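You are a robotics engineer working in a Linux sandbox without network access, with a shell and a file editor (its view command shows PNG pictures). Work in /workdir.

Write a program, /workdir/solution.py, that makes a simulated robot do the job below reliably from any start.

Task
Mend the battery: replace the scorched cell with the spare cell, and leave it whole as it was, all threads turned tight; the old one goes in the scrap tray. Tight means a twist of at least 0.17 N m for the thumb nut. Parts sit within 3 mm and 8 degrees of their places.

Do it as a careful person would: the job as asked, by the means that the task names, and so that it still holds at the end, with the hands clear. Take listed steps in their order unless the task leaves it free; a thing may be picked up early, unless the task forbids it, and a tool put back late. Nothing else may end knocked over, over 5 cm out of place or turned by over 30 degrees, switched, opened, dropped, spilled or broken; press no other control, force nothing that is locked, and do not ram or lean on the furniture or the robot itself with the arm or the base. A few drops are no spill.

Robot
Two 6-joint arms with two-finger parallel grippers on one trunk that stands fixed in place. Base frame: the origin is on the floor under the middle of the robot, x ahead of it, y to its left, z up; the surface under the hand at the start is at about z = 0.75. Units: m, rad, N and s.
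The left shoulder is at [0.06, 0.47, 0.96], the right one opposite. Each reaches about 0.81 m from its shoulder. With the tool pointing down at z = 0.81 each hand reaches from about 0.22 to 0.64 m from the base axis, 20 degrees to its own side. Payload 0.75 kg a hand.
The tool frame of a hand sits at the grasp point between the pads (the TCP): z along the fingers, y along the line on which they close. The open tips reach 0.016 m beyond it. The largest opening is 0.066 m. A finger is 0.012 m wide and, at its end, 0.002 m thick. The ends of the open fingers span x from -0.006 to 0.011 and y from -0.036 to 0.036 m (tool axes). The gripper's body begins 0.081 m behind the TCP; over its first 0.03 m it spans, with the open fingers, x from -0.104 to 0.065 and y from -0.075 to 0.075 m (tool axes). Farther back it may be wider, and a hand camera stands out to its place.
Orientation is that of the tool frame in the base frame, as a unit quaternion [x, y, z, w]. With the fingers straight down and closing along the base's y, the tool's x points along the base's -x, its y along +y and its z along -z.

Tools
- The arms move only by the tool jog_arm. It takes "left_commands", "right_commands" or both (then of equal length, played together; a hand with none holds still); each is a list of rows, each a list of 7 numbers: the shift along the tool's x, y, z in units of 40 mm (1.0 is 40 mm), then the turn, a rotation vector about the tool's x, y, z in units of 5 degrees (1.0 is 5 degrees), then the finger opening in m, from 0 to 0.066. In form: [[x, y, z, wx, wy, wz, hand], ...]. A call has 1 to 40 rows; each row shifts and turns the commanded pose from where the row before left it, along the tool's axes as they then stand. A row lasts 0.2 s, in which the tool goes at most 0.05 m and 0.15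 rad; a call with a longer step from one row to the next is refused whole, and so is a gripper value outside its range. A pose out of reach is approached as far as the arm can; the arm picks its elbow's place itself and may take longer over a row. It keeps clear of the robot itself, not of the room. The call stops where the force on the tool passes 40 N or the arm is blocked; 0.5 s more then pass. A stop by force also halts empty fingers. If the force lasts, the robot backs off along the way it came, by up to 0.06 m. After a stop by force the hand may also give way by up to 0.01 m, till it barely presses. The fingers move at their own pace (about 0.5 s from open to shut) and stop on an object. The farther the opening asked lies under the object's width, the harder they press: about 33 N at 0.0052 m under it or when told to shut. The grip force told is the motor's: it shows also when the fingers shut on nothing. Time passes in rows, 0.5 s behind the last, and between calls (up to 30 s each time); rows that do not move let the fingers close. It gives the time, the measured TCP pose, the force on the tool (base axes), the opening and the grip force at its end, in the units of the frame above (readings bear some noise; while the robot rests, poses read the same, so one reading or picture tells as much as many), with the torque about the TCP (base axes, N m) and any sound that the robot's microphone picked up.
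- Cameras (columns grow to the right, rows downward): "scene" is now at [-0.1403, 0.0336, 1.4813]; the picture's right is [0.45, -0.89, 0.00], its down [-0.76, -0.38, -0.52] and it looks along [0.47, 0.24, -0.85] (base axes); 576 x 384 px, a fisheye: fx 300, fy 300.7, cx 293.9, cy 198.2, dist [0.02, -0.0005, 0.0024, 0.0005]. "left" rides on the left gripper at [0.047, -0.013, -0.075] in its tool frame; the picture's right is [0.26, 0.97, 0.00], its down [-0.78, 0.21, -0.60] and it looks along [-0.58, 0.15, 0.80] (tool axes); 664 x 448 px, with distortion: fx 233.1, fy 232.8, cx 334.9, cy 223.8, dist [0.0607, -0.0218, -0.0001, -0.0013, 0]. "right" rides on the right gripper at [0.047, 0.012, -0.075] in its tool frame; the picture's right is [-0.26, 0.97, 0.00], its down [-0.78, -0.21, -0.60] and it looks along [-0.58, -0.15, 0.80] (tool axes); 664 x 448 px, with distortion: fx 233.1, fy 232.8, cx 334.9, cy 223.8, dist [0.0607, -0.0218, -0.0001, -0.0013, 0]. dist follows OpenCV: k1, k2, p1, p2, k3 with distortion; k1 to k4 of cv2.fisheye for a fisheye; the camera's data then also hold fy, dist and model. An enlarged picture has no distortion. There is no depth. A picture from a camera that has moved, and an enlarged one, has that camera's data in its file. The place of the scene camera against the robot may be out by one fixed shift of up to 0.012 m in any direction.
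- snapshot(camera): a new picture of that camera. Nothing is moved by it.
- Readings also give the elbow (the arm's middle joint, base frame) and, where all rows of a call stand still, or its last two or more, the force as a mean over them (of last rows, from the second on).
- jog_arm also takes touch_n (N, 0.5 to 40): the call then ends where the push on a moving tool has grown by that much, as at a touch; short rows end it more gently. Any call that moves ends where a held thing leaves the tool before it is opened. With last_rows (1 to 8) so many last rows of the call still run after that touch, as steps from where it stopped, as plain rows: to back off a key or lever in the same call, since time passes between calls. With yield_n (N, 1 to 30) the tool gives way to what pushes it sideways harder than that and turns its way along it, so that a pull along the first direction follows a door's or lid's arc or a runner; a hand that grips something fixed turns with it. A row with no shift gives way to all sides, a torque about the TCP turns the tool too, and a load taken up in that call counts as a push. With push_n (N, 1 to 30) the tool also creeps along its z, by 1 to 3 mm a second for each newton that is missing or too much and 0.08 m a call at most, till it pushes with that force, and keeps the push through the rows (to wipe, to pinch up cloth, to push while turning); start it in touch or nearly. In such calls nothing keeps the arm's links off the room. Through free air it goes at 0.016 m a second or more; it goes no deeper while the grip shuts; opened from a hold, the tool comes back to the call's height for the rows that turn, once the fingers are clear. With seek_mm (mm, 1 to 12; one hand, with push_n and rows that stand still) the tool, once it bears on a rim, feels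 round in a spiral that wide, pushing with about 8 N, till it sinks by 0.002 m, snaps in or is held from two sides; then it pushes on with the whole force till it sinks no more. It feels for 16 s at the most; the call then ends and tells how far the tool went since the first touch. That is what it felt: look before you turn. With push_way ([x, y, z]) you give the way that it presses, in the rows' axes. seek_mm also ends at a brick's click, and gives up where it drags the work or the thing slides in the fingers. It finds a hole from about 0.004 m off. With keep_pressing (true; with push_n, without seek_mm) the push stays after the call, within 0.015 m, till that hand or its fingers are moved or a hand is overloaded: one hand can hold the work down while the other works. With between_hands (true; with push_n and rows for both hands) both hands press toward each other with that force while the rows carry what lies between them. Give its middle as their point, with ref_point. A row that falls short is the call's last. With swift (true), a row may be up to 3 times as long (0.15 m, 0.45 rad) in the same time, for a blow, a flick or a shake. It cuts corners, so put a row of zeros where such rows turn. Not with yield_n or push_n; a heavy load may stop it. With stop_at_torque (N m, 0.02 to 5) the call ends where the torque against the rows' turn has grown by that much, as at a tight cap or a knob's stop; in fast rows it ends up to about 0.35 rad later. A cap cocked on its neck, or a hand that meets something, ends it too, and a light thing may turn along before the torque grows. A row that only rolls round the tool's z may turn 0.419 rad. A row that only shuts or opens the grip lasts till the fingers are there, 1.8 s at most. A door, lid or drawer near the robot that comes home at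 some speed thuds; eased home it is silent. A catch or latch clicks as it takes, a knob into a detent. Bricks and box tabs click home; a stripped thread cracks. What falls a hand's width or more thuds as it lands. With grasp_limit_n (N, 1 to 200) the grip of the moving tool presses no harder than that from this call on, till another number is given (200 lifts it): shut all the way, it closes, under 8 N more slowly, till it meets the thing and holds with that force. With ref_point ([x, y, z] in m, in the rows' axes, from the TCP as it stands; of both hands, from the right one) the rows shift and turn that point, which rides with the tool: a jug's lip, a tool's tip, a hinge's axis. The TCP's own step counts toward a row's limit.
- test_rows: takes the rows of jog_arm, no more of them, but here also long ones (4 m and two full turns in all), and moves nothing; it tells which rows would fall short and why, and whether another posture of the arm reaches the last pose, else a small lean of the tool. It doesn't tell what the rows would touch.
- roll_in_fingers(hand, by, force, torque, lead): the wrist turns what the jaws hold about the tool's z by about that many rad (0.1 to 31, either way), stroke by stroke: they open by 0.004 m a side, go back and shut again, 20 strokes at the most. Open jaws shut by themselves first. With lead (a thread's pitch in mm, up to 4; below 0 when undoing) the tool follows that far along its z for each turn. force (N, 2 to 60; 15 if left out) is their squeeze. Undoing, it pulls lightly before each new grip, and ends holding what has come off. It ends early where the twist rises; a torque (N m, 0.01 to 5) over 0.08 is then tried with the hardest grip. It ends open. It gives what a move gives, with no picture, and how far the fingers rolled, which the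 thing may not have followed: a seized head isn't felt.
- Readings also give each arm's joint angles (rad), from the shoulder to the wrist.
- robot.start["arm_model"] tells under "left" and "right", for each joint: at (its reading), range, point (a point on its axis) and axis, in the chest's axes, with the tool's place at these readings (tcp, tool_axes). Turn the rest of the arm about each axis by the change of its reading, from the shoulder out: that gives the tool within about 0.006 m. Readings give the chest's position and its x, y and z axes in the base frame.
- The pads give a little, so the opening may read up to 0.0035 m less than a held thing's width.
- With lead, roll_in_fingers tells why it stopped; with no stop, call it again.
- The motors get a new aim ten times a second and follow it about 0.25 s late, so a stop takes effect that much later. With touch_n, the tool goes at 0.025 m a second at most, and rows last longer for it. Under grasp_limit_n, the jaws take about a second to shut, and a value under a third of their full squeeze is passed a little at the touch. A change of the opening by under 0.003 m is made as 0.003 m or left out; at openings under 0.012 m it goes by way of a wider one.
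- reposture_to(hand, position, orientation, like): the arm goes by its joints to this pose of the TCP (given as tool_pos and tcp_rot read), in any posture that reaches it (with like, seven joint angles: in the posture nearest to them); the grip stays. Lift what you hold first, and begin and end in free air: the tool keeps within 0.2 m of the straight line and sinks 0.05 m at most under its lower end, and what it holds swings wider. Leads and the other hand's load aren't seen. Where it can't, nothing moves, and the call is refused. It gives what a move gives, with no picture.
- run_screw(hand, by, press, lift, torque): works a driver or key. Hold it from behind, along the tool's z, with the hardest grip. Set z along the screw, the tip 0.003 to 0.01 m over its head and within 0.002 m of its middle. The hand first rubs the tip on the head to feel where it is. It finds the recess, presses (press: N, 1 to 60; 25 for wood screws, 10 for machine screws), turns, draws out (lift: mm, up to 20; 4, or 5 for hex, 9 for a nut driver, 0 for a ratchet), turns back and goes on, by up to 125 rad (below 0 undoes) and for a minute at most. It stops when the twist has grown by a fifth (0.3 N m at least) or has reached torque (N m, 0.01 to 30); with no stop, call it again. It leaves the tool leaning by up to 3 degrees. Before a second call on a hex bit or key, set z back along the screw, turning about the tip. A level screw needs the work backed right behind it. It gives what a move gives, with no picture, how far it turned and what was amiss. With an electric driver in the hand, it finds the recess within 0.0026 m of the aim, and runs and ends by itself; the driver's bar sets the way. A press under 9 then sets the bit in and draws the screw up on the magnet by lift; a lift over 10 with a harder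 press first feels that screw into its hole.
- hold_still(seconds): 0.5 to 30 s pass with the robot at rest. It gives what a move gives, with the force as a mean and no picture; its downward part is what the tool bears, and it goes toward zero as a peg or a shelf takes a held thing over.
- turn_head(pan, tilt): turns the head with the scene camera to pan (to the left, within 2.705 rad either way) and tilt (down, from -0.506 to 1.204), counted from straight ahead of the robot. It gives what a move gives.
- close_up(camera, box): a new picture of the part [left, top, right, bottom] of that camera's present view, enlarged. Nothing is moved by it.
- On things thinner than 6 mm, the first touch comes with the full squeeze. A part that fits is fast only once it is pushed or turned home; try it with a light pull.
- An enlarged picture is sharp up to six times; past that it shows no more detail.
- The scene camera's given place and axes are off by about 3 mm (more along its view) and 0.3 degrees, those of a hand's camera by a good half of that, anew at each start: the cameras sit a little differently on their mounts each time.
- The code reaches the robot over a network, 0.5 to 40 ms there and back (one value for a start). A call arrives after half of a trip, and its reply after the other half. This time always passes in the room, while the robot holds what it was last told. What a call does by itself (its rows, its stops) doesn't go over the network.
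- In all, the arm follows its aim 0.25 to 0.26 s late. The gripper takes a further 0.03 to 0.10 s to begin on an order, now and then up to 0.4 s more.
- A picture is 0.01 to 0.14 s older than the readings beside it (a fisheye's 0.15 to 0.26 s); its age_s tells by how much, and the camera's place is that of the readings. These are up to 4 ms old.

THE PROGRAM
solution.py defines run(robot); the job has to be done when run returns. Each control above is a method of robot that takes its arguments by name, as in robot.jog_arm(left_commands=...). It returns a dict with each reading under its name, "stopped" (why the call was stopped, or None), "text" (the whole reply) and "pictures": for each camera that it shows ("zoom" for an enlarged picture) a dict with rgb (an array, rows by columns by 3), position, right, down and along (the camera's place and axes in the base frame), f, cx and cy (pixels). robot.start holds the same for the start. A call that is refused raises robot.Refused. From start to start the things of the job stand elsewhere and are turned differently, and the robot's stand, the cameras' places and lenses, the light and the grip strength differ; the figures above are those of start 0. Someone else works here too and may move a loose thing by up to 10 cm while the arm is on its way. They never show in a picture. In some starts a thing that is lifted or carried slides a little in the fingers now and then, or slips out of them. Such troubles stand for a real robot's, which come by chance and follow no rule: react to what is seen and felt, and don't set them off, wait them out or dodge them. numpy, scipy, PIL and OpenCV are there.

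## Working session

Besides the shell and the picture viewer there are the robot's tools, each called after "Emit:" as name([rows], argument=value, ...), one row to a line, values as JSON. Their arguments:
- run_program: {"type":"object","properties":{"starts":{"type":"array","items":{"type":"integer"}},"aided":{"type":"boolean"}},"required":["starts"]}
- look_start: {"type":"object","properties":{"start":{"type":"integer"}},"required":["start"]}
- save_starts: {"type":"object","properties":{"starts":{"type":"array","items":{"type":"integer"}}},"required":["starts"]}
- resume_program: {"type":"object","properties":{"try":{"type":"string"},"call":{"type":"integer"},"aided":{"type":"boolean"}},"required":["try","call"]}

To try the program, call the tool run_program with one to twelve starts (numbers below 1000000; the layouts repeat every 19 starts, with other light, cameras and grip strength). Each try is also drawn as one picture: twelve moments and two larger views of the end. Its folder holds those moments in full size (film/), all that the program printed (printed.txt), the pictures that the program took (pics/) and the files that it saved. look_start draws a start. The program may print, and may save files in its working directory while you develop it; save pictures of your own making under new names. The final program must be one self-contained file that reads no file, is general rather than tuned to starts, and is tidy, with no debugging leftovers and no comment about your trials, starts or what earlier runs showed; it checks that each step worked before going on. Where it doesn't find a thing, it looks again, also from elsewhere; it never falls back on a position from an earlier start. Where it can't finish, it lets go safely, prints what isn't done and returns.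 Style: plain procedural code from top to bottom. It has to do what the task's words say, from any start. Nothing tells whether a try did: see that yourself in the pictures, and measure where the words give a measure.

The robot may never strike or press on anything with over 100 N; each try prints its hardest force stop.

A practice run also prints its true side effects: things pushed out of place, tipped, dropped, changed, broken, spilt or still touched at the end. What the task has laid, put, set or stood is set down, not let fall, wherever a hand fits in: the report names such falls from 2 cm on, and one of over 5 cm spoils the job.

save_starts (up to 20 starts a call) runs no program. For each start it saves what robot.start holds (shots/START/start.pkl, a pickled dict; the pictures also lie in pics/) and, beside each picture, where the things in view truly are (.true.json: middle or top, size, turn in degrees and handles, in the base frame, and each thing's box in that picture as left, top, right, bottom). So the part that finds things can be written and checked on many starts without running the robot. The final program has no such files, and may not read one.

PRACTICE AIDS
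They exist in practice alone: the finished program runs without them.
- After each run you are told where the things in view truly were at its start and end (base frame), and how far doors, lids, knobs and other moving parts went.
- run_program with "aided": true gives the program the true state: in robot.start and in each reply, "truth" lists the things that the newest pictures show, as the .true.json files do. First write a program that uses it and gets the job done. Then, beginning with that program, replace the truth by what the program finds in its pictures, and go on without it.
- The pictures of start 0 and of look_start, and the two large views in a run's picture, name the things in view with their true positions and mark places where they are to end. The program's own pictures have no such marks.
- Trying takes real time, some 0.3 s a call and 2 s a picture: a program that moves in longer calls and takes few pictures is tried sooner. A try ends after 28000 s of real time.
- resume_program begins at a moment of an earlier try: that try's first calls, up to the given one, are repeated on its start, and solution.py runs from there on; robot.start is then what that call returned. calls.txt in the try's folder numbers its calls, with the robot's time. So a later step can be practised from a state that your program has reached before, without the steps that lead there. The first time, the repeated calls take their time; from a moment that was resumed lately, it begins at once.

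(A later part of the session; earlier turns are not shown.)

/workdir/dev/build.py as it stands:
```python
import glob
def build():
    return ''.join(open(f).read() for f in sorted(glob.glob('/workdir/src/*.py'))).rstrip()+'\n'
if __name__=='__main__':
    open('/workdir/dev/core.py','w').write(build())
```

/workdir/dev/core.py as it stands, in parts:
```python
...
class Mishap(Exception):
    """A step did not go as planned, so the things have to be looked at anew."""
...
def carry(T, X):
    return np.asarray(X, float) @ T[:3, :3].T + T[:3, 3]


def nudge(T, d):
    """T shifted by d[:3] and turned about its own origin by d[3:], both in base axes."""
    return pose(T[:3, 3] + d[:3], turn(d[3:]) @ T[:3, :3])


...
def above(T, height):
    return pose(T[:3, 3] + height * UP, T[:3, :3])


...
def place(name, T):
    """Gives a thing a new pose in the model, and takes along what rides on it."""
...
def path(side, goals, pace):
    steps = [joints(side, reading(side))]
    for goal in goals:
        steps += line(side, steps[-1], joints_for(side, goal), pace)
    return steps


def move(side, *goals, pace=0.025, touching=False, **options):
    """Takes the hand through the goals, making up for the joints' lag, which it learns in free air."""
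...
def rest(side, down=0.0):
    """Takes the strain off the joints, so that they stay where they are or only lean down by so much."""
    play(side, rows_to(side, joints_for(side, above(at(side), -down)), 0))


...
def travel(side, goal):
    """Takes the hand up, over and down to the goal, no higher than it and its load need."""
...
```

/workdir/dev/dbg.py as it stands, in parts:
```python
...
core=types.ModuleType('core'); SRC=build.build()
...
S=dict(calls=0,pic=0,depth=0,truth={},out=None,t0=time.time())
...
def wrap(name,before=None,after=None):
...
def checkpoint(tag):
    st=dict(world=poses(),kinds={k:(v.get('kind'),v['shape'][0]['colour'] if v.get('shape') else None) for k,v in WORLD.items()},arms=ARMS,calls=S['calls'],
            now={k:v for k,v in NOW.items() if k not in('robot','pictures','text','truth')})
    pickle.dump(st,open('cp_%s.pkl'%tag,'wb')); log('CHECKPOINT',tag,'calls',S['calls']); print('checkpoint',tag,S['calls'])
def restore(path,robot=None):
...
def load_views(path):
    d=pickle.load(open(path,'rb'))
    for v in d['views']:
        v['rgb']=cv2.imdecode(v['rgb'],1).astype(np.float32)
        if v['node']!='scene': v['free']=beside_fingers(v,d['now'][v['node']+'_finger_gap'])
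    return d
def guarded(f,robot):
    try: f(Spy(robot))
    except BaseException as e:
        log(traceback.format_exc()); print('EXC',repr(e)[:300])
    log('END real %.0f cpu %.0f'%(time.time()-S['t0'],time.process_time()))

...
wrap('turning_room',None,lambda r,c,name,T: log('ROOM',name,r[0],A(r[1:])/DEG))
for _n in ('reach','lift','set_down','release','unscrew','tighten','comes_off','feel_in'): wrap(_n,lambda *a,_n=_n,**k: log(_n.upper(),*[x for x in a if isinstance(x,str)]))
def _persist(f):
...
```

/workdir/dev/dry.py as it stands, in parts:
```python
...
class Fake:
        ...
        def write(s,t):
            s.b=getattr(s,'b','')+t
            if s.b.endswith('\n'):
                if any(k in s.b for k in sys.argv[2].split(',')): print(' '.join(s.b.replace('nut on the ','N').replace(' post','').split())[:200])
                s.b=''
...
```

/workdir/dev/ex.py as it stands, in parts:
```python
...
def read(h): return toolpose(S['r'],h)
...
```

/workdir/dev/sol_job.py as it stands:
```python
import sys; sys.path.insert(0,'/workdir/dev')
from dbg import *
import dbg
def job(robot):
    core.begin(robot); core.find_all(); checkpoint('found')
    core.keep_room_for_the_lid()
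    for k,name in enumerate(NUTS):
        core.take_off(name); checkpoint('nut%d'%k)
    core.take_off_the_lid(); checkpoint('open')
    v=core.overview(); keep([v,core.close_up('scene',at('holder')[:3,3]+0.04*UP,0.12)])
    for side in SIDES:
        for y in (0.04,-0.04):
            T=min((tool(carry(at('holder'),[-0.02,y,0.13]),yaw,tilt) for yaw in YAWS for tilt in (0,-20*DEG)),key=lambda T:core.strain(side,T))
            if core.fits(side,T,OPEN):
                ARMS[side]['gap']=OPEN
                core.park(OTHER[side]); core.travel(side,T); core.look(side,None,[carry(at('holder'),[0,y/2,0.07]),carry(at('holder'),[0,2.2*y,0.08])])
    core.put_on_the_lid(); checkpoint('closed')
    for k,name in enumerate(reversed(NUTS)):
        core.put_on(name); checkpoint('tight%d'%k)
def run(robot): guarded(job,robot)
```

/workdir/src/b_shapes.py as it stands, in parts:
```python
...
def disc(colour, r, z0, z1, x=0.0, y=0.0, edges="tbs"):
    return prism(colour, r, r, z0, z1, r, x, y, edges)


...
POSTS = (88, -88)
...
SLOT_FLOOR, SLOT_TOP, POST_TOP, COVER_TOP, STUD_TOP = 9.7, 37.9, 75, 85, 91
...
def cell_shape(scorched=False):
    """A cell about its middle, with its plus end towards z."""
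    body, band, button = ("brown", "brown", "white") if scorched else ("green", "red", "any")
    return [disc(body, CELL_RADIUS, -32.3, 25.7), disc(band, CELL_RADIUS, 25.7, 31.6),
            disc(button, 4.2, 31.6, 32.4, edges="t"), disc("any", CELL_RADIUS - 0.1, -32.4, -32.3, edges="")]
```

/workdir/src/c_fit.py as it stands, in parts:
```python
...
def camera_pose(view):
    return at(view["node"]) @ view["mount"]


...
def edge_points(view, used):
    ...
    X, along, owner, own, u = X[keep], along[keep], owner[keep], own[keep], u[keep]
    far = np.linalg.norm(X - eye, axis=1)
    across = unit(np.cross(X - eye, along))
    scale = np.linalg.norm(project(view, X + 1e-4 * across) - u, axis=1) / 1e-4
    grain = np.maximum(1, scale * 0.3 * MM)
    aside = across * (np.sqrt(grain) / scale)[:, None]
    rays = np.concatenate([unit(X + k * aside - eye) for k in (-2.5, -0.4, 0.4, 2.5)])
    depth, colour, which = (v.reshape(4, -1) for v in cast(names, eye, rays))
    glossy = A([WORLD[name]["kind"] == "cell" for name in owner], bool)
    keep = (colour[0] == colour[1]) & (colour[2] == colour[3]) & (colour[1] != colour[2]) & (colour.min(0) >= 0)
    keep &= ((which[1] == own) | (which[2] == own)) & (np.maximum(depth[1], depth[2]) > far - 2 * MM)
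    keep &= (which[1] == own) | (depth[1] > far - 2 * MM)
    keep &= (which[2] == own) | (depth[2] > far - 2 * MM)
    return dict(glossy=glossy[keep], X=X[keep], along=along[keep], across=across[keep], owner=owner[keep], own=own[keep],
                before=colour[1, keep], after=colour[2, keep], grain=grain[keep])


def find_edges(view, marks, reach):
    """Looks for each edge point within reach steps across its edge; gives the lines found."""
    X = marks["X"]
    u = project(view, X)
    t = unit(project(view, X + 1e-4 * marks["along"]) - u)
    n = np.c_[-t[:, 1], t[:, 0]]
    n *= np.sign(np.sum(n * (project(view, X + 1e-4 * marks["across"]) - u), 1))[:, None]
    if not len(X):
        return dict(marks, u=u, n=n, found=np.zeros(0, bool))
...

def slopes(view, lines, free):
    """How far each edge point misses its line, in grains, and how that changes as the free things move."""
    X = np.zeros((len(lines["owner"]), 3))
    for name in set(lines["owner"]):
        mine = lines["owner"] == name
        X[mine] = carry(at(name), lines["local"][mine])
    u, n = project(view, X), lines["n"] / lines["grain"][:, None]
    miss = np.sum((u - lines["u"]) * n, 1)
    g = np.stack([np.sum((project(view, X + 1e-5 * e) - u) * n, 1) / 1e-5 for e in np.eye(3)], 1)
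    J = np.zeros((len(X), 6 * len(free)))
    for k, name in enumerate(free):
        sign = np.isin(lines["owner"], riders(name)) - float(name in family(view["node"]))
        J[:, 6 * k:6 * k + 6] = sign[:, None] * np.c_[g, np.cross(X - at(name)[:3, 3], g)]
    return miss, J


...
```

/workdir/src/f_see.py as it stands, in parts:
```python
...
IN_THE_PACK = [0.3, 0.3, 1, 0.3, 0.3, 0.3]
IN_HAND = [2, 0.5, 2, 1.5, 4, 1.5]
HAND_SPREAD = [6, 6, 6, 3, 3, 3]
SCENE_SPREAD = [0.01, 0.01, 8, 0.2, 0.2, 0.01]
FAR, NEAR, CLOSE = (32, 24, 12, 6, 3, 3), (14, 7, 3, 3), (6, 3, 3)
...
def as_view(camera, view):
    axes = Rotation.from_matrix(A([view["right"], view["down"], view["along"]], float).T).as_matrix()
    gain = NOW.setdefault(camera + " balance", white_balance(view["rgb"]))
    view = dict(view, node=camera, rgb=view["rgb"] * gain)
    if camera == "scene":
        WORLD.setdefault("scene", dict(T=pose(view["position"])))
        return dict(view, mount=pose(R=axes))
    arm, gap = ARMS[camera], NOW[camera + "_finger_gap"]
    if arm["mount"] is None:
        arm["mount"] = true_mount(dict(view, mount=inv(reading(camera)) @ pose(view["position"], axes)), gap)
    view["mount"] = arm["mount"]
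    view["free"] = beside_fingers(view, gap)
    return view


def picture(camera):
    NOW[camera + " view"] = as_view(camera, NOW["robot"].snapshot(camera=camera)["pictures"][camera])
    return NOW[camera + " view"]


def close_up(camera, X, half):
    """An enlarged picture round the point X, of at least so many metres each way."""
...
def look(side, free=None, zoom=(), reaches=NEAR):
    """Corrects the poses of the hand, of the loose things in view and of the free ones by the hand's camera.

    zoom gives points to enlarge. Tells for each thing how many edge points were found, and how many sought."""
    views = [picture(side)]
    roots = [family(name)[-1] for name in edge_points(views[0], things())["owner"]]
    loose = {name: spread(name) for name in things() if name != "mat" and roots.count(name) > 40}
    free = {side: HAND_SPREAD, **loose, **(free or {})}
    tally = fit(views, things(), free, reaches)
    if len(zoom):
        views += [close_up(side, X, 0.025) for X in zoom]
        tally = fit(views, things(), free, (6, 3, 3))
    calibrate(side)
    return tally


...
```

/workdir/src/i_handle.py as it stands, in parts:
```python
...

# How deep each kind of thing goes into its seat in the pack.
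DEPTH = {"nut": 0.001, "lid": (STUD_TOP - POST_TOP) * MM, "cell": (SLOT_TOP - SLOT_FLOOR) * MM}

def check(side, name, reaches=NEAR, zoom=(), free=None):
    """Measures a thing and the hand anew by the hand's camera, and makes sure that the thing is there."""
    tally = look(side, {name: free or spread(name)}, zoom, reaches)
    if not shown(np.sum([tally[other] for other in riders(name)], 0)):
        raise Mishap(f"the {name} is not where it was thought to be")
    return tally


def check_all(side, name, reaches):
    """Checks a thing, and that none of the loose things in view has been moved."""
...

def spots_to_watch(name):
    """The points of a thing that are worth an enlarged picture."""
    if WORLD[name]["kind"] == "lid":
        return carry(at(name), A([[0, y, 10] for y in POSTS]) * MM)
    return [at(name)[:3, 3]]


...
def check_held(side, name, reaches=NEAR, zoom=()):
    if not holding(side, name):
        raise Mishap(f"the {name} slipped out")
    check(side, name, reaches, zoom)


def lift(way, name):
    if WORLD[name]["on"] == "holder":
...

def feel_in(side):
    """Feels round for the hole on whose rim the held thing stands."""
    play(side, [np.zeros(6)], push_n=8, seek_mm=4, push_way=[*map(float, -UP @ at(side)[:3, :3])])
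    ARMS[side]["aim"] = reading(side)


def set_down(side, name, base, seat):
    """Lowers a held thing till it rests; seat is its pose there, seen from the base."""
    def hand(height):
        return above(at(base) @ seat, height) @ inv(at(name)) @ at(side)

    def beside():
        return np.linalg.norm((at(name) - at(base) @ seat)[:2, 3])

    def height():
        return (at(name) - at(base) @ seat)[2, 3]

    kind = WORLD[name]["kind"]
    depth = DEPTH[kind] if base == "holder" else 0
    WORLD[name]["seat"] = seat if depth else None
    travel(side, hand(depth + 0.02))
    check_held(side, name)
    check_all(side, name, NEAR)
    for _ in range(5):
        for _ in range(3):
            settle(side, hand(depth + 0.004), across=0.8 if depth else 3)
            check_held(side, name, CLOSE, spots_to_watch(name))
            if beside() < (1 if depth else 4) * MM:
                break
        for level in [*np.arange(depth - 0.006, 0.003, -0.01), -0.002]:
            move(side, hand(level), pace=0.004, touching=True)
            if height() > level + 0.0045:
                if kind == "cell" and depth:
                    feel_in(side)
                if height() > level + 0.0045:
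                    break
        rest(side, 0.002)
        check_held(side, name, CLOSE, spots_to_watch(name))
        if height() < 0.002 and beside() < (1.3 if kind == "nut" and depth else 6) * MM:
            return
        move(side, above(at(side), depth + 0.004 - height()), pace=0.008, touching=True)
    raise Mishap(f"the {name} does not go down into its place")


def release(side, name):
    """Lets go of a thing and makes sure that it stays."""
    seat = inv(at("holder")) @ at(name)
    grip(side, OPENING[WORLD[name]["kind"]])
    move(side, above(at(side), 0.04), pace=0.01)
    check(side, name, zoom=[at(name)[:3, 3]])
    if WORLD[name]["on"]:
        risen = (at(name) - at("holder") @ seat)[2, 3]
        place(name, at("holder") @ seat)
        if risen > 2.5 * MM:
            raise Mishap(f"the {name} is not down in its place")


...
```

```bash
cd /workdir && python - <<'EOF'
p='src/c_fit.py'; s=open(p).read()
s=s.replace('''    glossy = A([WORLD[name]["kind"] == "cell" for name in owner], bool)
''','''    glossy = A([WORLD[name]["kind"] == "cell" and view["close"] for name in owner], bool)
''')
open(p,'w').write(s)
p='src/f_see.py'; s=open(p).read()
s=s.replace('''    view = dict(view, node=camera, rgb=view["rgb"] * gain)''','''    view = dict(view, node=camera, rgb=view["rgb"] * gain, close=False)''')
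s=s.replace('''    views = [picture(side)]
''','''    views = [dict(picture(side), close=True)]
''')
s=s.replace('''        views += [close_up(side, X, 0.025) for X in zoom]''','''        views += [dict(close_up(side, X, 0.025), close=True) for X in zoom]''')
s=s.replace('''IN_HAND = [2, 0.5, 2, 1.5, 4, 1.5]
''','''IN_HAND = [2, 0.5, 2, 1.5, 4, 1.5]
STILL_IN_HAND = [2, 0.5, 0.15, 1.5, 4, 1.5]
''')
open(p,'w').write(s)
p='src/b_shapes.py'; s=open(p).read()
s=s.replace('disc(button, 4.2,','disc(button, 4.3,')
open(p,'w').write(s)

p='src/i_handle.py'; s=open(p).read()
s=s.replace('''def spots_to_watch(name):
    """The points of a thing that are worth an enlarged picture."""
    if WORLD[name]["kind"] == "lid":
        return carry(at(name), A([[0, y, 10] for y in POSTS]) * MM)
    return [at(name)[:3, 3]]
''','''def feet(name):
    """The points of a thing that have to meet their places."""
    if WORLD[name]["kind"] == "lid":
        return carry(at(name), A([[0, y, 8] for y in POSTS]) * MM)
    lower = -round(at(name)[2, 2]) * 26 if WORLD[name]["kind"] == "cell" else 0
    return carry(at(name), [[0, 0, lower * MM]])
''')
s=s.replace('spots_to_watch','feet')
s=s.replace('''    check(side, name, reaches, zoom)


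def lift''','''    check(side, name, reaches, zoom, STILL_IN_HAND if reaches == CLOSE else IN_HAND)


def lift''')
a=s.index('def feel_in'); b=s.index('def release')
s=s[:a]+'''def set_down(side, name, base, seat):
    """Lowers a held thing till it rests; seat is its pose there, seen from the base."""
    def hand(height):
        return above(at(base) @ seat, height) @ inv(at(name)) @ at(side)

    def beside():
        return np.linalg.norm((carry(at(base) @ seat @ inv(at(name)), feet(name)) - feet(name))[:, :2], axis=1).max()

    def height():
        return (at(name) - at(base) @ seat)[2, 3]

    kind = WORLD[name]["kind"]
    depth, aim, play_, low = FITS[kind] if base == "holder" else (0, 3 * MM, 6 * MM, 3 * MM)
    WORLD[name]["seat"] = seat if depth else None
    travel(side, hand(depth + 0.02))
    check_held(side, name)
    check_all(side, name, NEAR)
    for _ in range(12):
        for _ in range(3):
            for _ in range(5):
                move(side, hand(depth + 0.004), pace=0.01)
                if beside() < aim and height() > depth + 0.0015:
                    break
            check_held(side, name, CLOSE, feet(name))
            if beside() < 1.3 * aim:
                break
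        for level in [*np.arange(depth - 0.005, 0.003, -0.01), -0.002]:
            move(side, hand(level), pace=0.004, touching=True)
            if height() > level + 0.004:
                break
        rest(side, 0.002)
        check_held(side, name, CLOSE, feet(name))
        if height() < low and beside() < play_:
            return
        if kind == "cell" and abs(height() - depth) < 0.005:
            # It stands on the slot's rim, which tells its distance from the camera better than a picture does.
            ray = feet(name)[0] - camera_pose(NOW[side + " view"])[:3, 3]
            place(name, nudge(at(name), np.r_[ray * (depth - height()) / ray[2], 0, 0, 0]))
        move(side, above(at(side), depth + 0.007 - height()), pace=0.008, touching=True)
    raise Mishap(f"the {name} does not go down into its place")


'''+s[b:]
a=s.index('# How deep each kind'); b=s.index('def check(')
s=s[:a]+'''# For each kind of thing and its seat in the pack: how deep it goes in, how closely it is aimed,
# and how far beside and above the seat it may seem to be once it is down.
FITS = {"nut": A([1, 0.8, 1.3, 2]) * MM, "lid": A([STUD_TOP - POST_TOP, 1, 6, 3]) * MM,
        "cell": A([SLOT_TOP - SLOT_FLOOR, 0.6, 6, 6]) * MM}


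'''+s[b:]
s=s.replace('play_','slack')
open(p,'w').write(s)
p='dev/dbg.py'; s=open(p).read()
s=s.replace(",'feel_in'","")
s=s.replace("        v['rgb']=cv2.imdecode","        v.setdefault('close',d['tag'] in SIDES); v['rgb']=cv2.imdecode")
open(p,'w').write(s)
EOF
python - <<'EOF'
p='/workdir/src/c_fit.py'; s=open(p).read()
print(s[s.index('def find_edges'):s.index('def slopes')])
EOF
cd /workdir; python dev/dry.py runs/016_start10/cp_found.pkl PLAN,PRINT,Error | cut -c1-170
```

```text
def find_edges(view, marks, reach):
    """Looks for each edge point within reach steps across its edge; gives the lines found."""
    X = marks["X"]
    u = project(view, X)
    t = unit(project(view, X + 1e-4 * marks["along"]) - u)
    n = np.c_[-t[:, 1], t[:, 0]]
    n *= np.sign(np.sum(n * (project(view, X + 1e-4 * marks["across"]) - u), 1))[:, None]
    if not len(X):
        return dict(marks, u=u, n=n, found=np.zeros(0, bool))
    pace = np.sqrt(marks["grain"])[:, None]
    steps = np.arange(-reach - 4, reach + 5)
    grid = u[:, None] + steps[None, :, None] * (pace * n)[:, None]
    strip = sum(cv2.remap(view["rgb"], np.float32(grid + k * (pace * t)[:, None]), None, cv2.INTER_LINEAR,
                          borderMode=cv2.BORDER_REPLICATE) for k in (-1, 0, 1)) / 3
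    maps, rows, size = colour_maps(strip), np.arange(len(X)), 2 * reach + 1

    def sides(values):
        return [sum(values[:, k + j:k + j + size] for j in range(3)) / 3 for k in (1, 5)]

    lead = maps[rows, :, marks["before"]] - maps[rows, :, marks["after"]]
    score = np.subtract(*sides(lead)) / ((marks["before"] > 0).astype(float) + (marks["after"] > 0))[:, None]
    # A colour in deep shade passes for black too; there the darker side is the black one.
    black, brown = COLOURS.index("black"), COLOURS.index("brown")
    darker = -np.subtract(*sides(np.log(strip.max(-1) + 10)))
    for colour, blackness, sign in zip((marks["before"], marks["after"]), sides(maps[..., black]), (1, -1)):
        score = np.maximum(score, np.isin(colour, (black, brown))[:, None] * blackness * 0.9 * np.tanh(4 * sign * darker))
    # The rim of a glossy thing mirrors what lies beyond it; there the sharpest step is the edge.
    level = np.log(strip + 10)
    step = np.linalg.norm(1.5 * (level[:, 5:-3] - level[:, 3:-5]) - 0.5 * (level[:, 7:-1] - level[:, 1:-7]), axis=-1)
    score = np.where(marks["glossy"][:, None], 0.5 * np.maximum(score, 0) + 0.8 * step / (step + 0.06), score)
    best = np.argmax(score - 0.25 * np.abs(steps[4:-4]) / max(reach, 4), 1)
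    found = score[rows, best] > 0.5
    for _ in range(2):
        part = strip[rows[:, None], best[:, None] + np.arange(1, 8)]
        first, last = part[:, :2].mean(1), part[:, -2:].mean(1)
        contrast = np.sum((last - first) ** 2, 1) + 1e-6
        share = np.sum((part[:, 1:-1] - first[:, None]) * (last - first)[:, None], 2) / contrast[:, None]
        fine = np.clip(2.5 - share.sum(1), -2, 2)
        shift = best - reach + fine
        best = np.clip(np.round(best + fine).astype(int), 0, size - 1)
    return dict(marks, u=u + shift[:, None] * pace * n, n=n, found=found & (contrast > np.where(marks["glossy"], 5, 10) ** 2))



19 0.0 PLAN board 32 right from (453.8 -106.5 860.5 yaw -1 lean -0 q [43 54 52 0 74 43]) to mat (306.5 -100.0 779.5 yaw -1 lean -0 q [56 45 85 0 49 57]) True cpu 0.2
92 243.5 PLAN Nred 80 right from (454.2 -21.8 913.2 yaw 121 lean -30 q [ 39 64 28 30 85 -84]) to mat (390.7 48.1 777.1 yaw 30 lean -30 q [ 62 62 59 -27 36 51]) True cpu 0
142 327.3 PLAN Nblack 80 right from (450.3 -194.5 911.4 yaw -163 lean -0 q [ 35 39 68 0 73 -162]) to mat (386.0 -190.0 775.3 yaw 15 lean -0 q [41 44 90 0 47 26]) True cpu
148 340.3 PLAN board 32 right from (453.8 -106.5 860.5 yaw -1 lean -0 q [43 54 52 0 74 43]) to mat (306.5 -130.0 779.5 yaw -1 lean -0 q [54 42 92 0 46 55]) True cpu 0.2
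161 362.4 PLAN scorched cell 18 right from (451.7 -123.1 826.5 yaw 75 lean -0 q [ 42 54 59 0 67 -33]) to mat (387.8 -128.2 816.5 yaw 45 lean -0 q [46 46 76 0 58 1]) False
173 381.4 PLAN scorched cell 18 left from (378.1 -125.4 812.7 yaw -30 lean -60 q [ -72 68 55 83 35 -105]) to tray (402.6 240.3 772.1 yaw -97 lean 30 q [-45 53 79 25 70 39
186 410.1 PLAN spare cell 1 left from (467.6 178.0 770.3 yaw 91 lean 10 q [ -32 52 75 -11 48 -116]) to mat (375.1 -7.1 809.2 yaw -15 lean -79 q [ -74 64 82 111 63 -147]) 
198 435.9 PLAN spare cell 1 right from (386.2 -9.7 816.8 yaw 60 lean -10 q [54 56 57 1 57 -6]) to holder (451.1 -125.1 826.5 yaw 90 lean -10 q [ 38 49 68 9 57 -56]) True 
214 466.1 PLAN board 1 right from (306.5 -130.0 779.5 yaw -1 lean -0 q [54 42 92 0 46 55]) to holder (453.8 -106.5 860.5 yaw -1 lean -0 q [43 54 52 0 74 43]) True cpu 0.0
227 487.8 PLAN Nblack 1 right from (386.0 -190.0 776.5 yaw 15 lean -0 q [41 44 90 0 47 26]) to holder (450.3 -194.5 866.6 yaw -163 lean 0 q [ 35 42 72 0 66 -162]) True cp
278 576.1 PLAN Nred 1 right from (391.6 48.6 777.4 yaw 30 lean -25 q [ 62 64 53 -19 43 43]) to holder (453.4 -21.0 867.5 yaw 115 lean -25 q [ 41 63 37 25 75 -80]) True cp
time 841.6000000000454 calls 363 cpu 17.314506913
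```

```bash
cd /workdir && df -h /workdir | tail -1; du -sh runs; cat > solution.py <<'EOF'
import sys; sys.path.insert(0,'/workdir/dev')
from dbg import *
def job(robot):
    S['max_recover']=8
    core.run(robot)
def run(robot): guarded(job,robot)
EOF
cp solution.py dev/sol_job.py; cat >> dev/dbg.py <<'EOF'
wrap('find_all',None,lambda r,c: checkpoint('found'))
EOF
sed -i "s/log('CHECKPOINT',tag,'calls',S\['calls'\]); print('checkpoint',tag,S\['calls'\])/log('CHECKPOINT',tag,'calls',S['calls'])/" dev/dbg.py; python -c "
import sys; sys.path.insert(0,'dev'); import dbg"
```

```text
/dev/vda        252G  3.3G   78G   5% /
1.9G	runs
```

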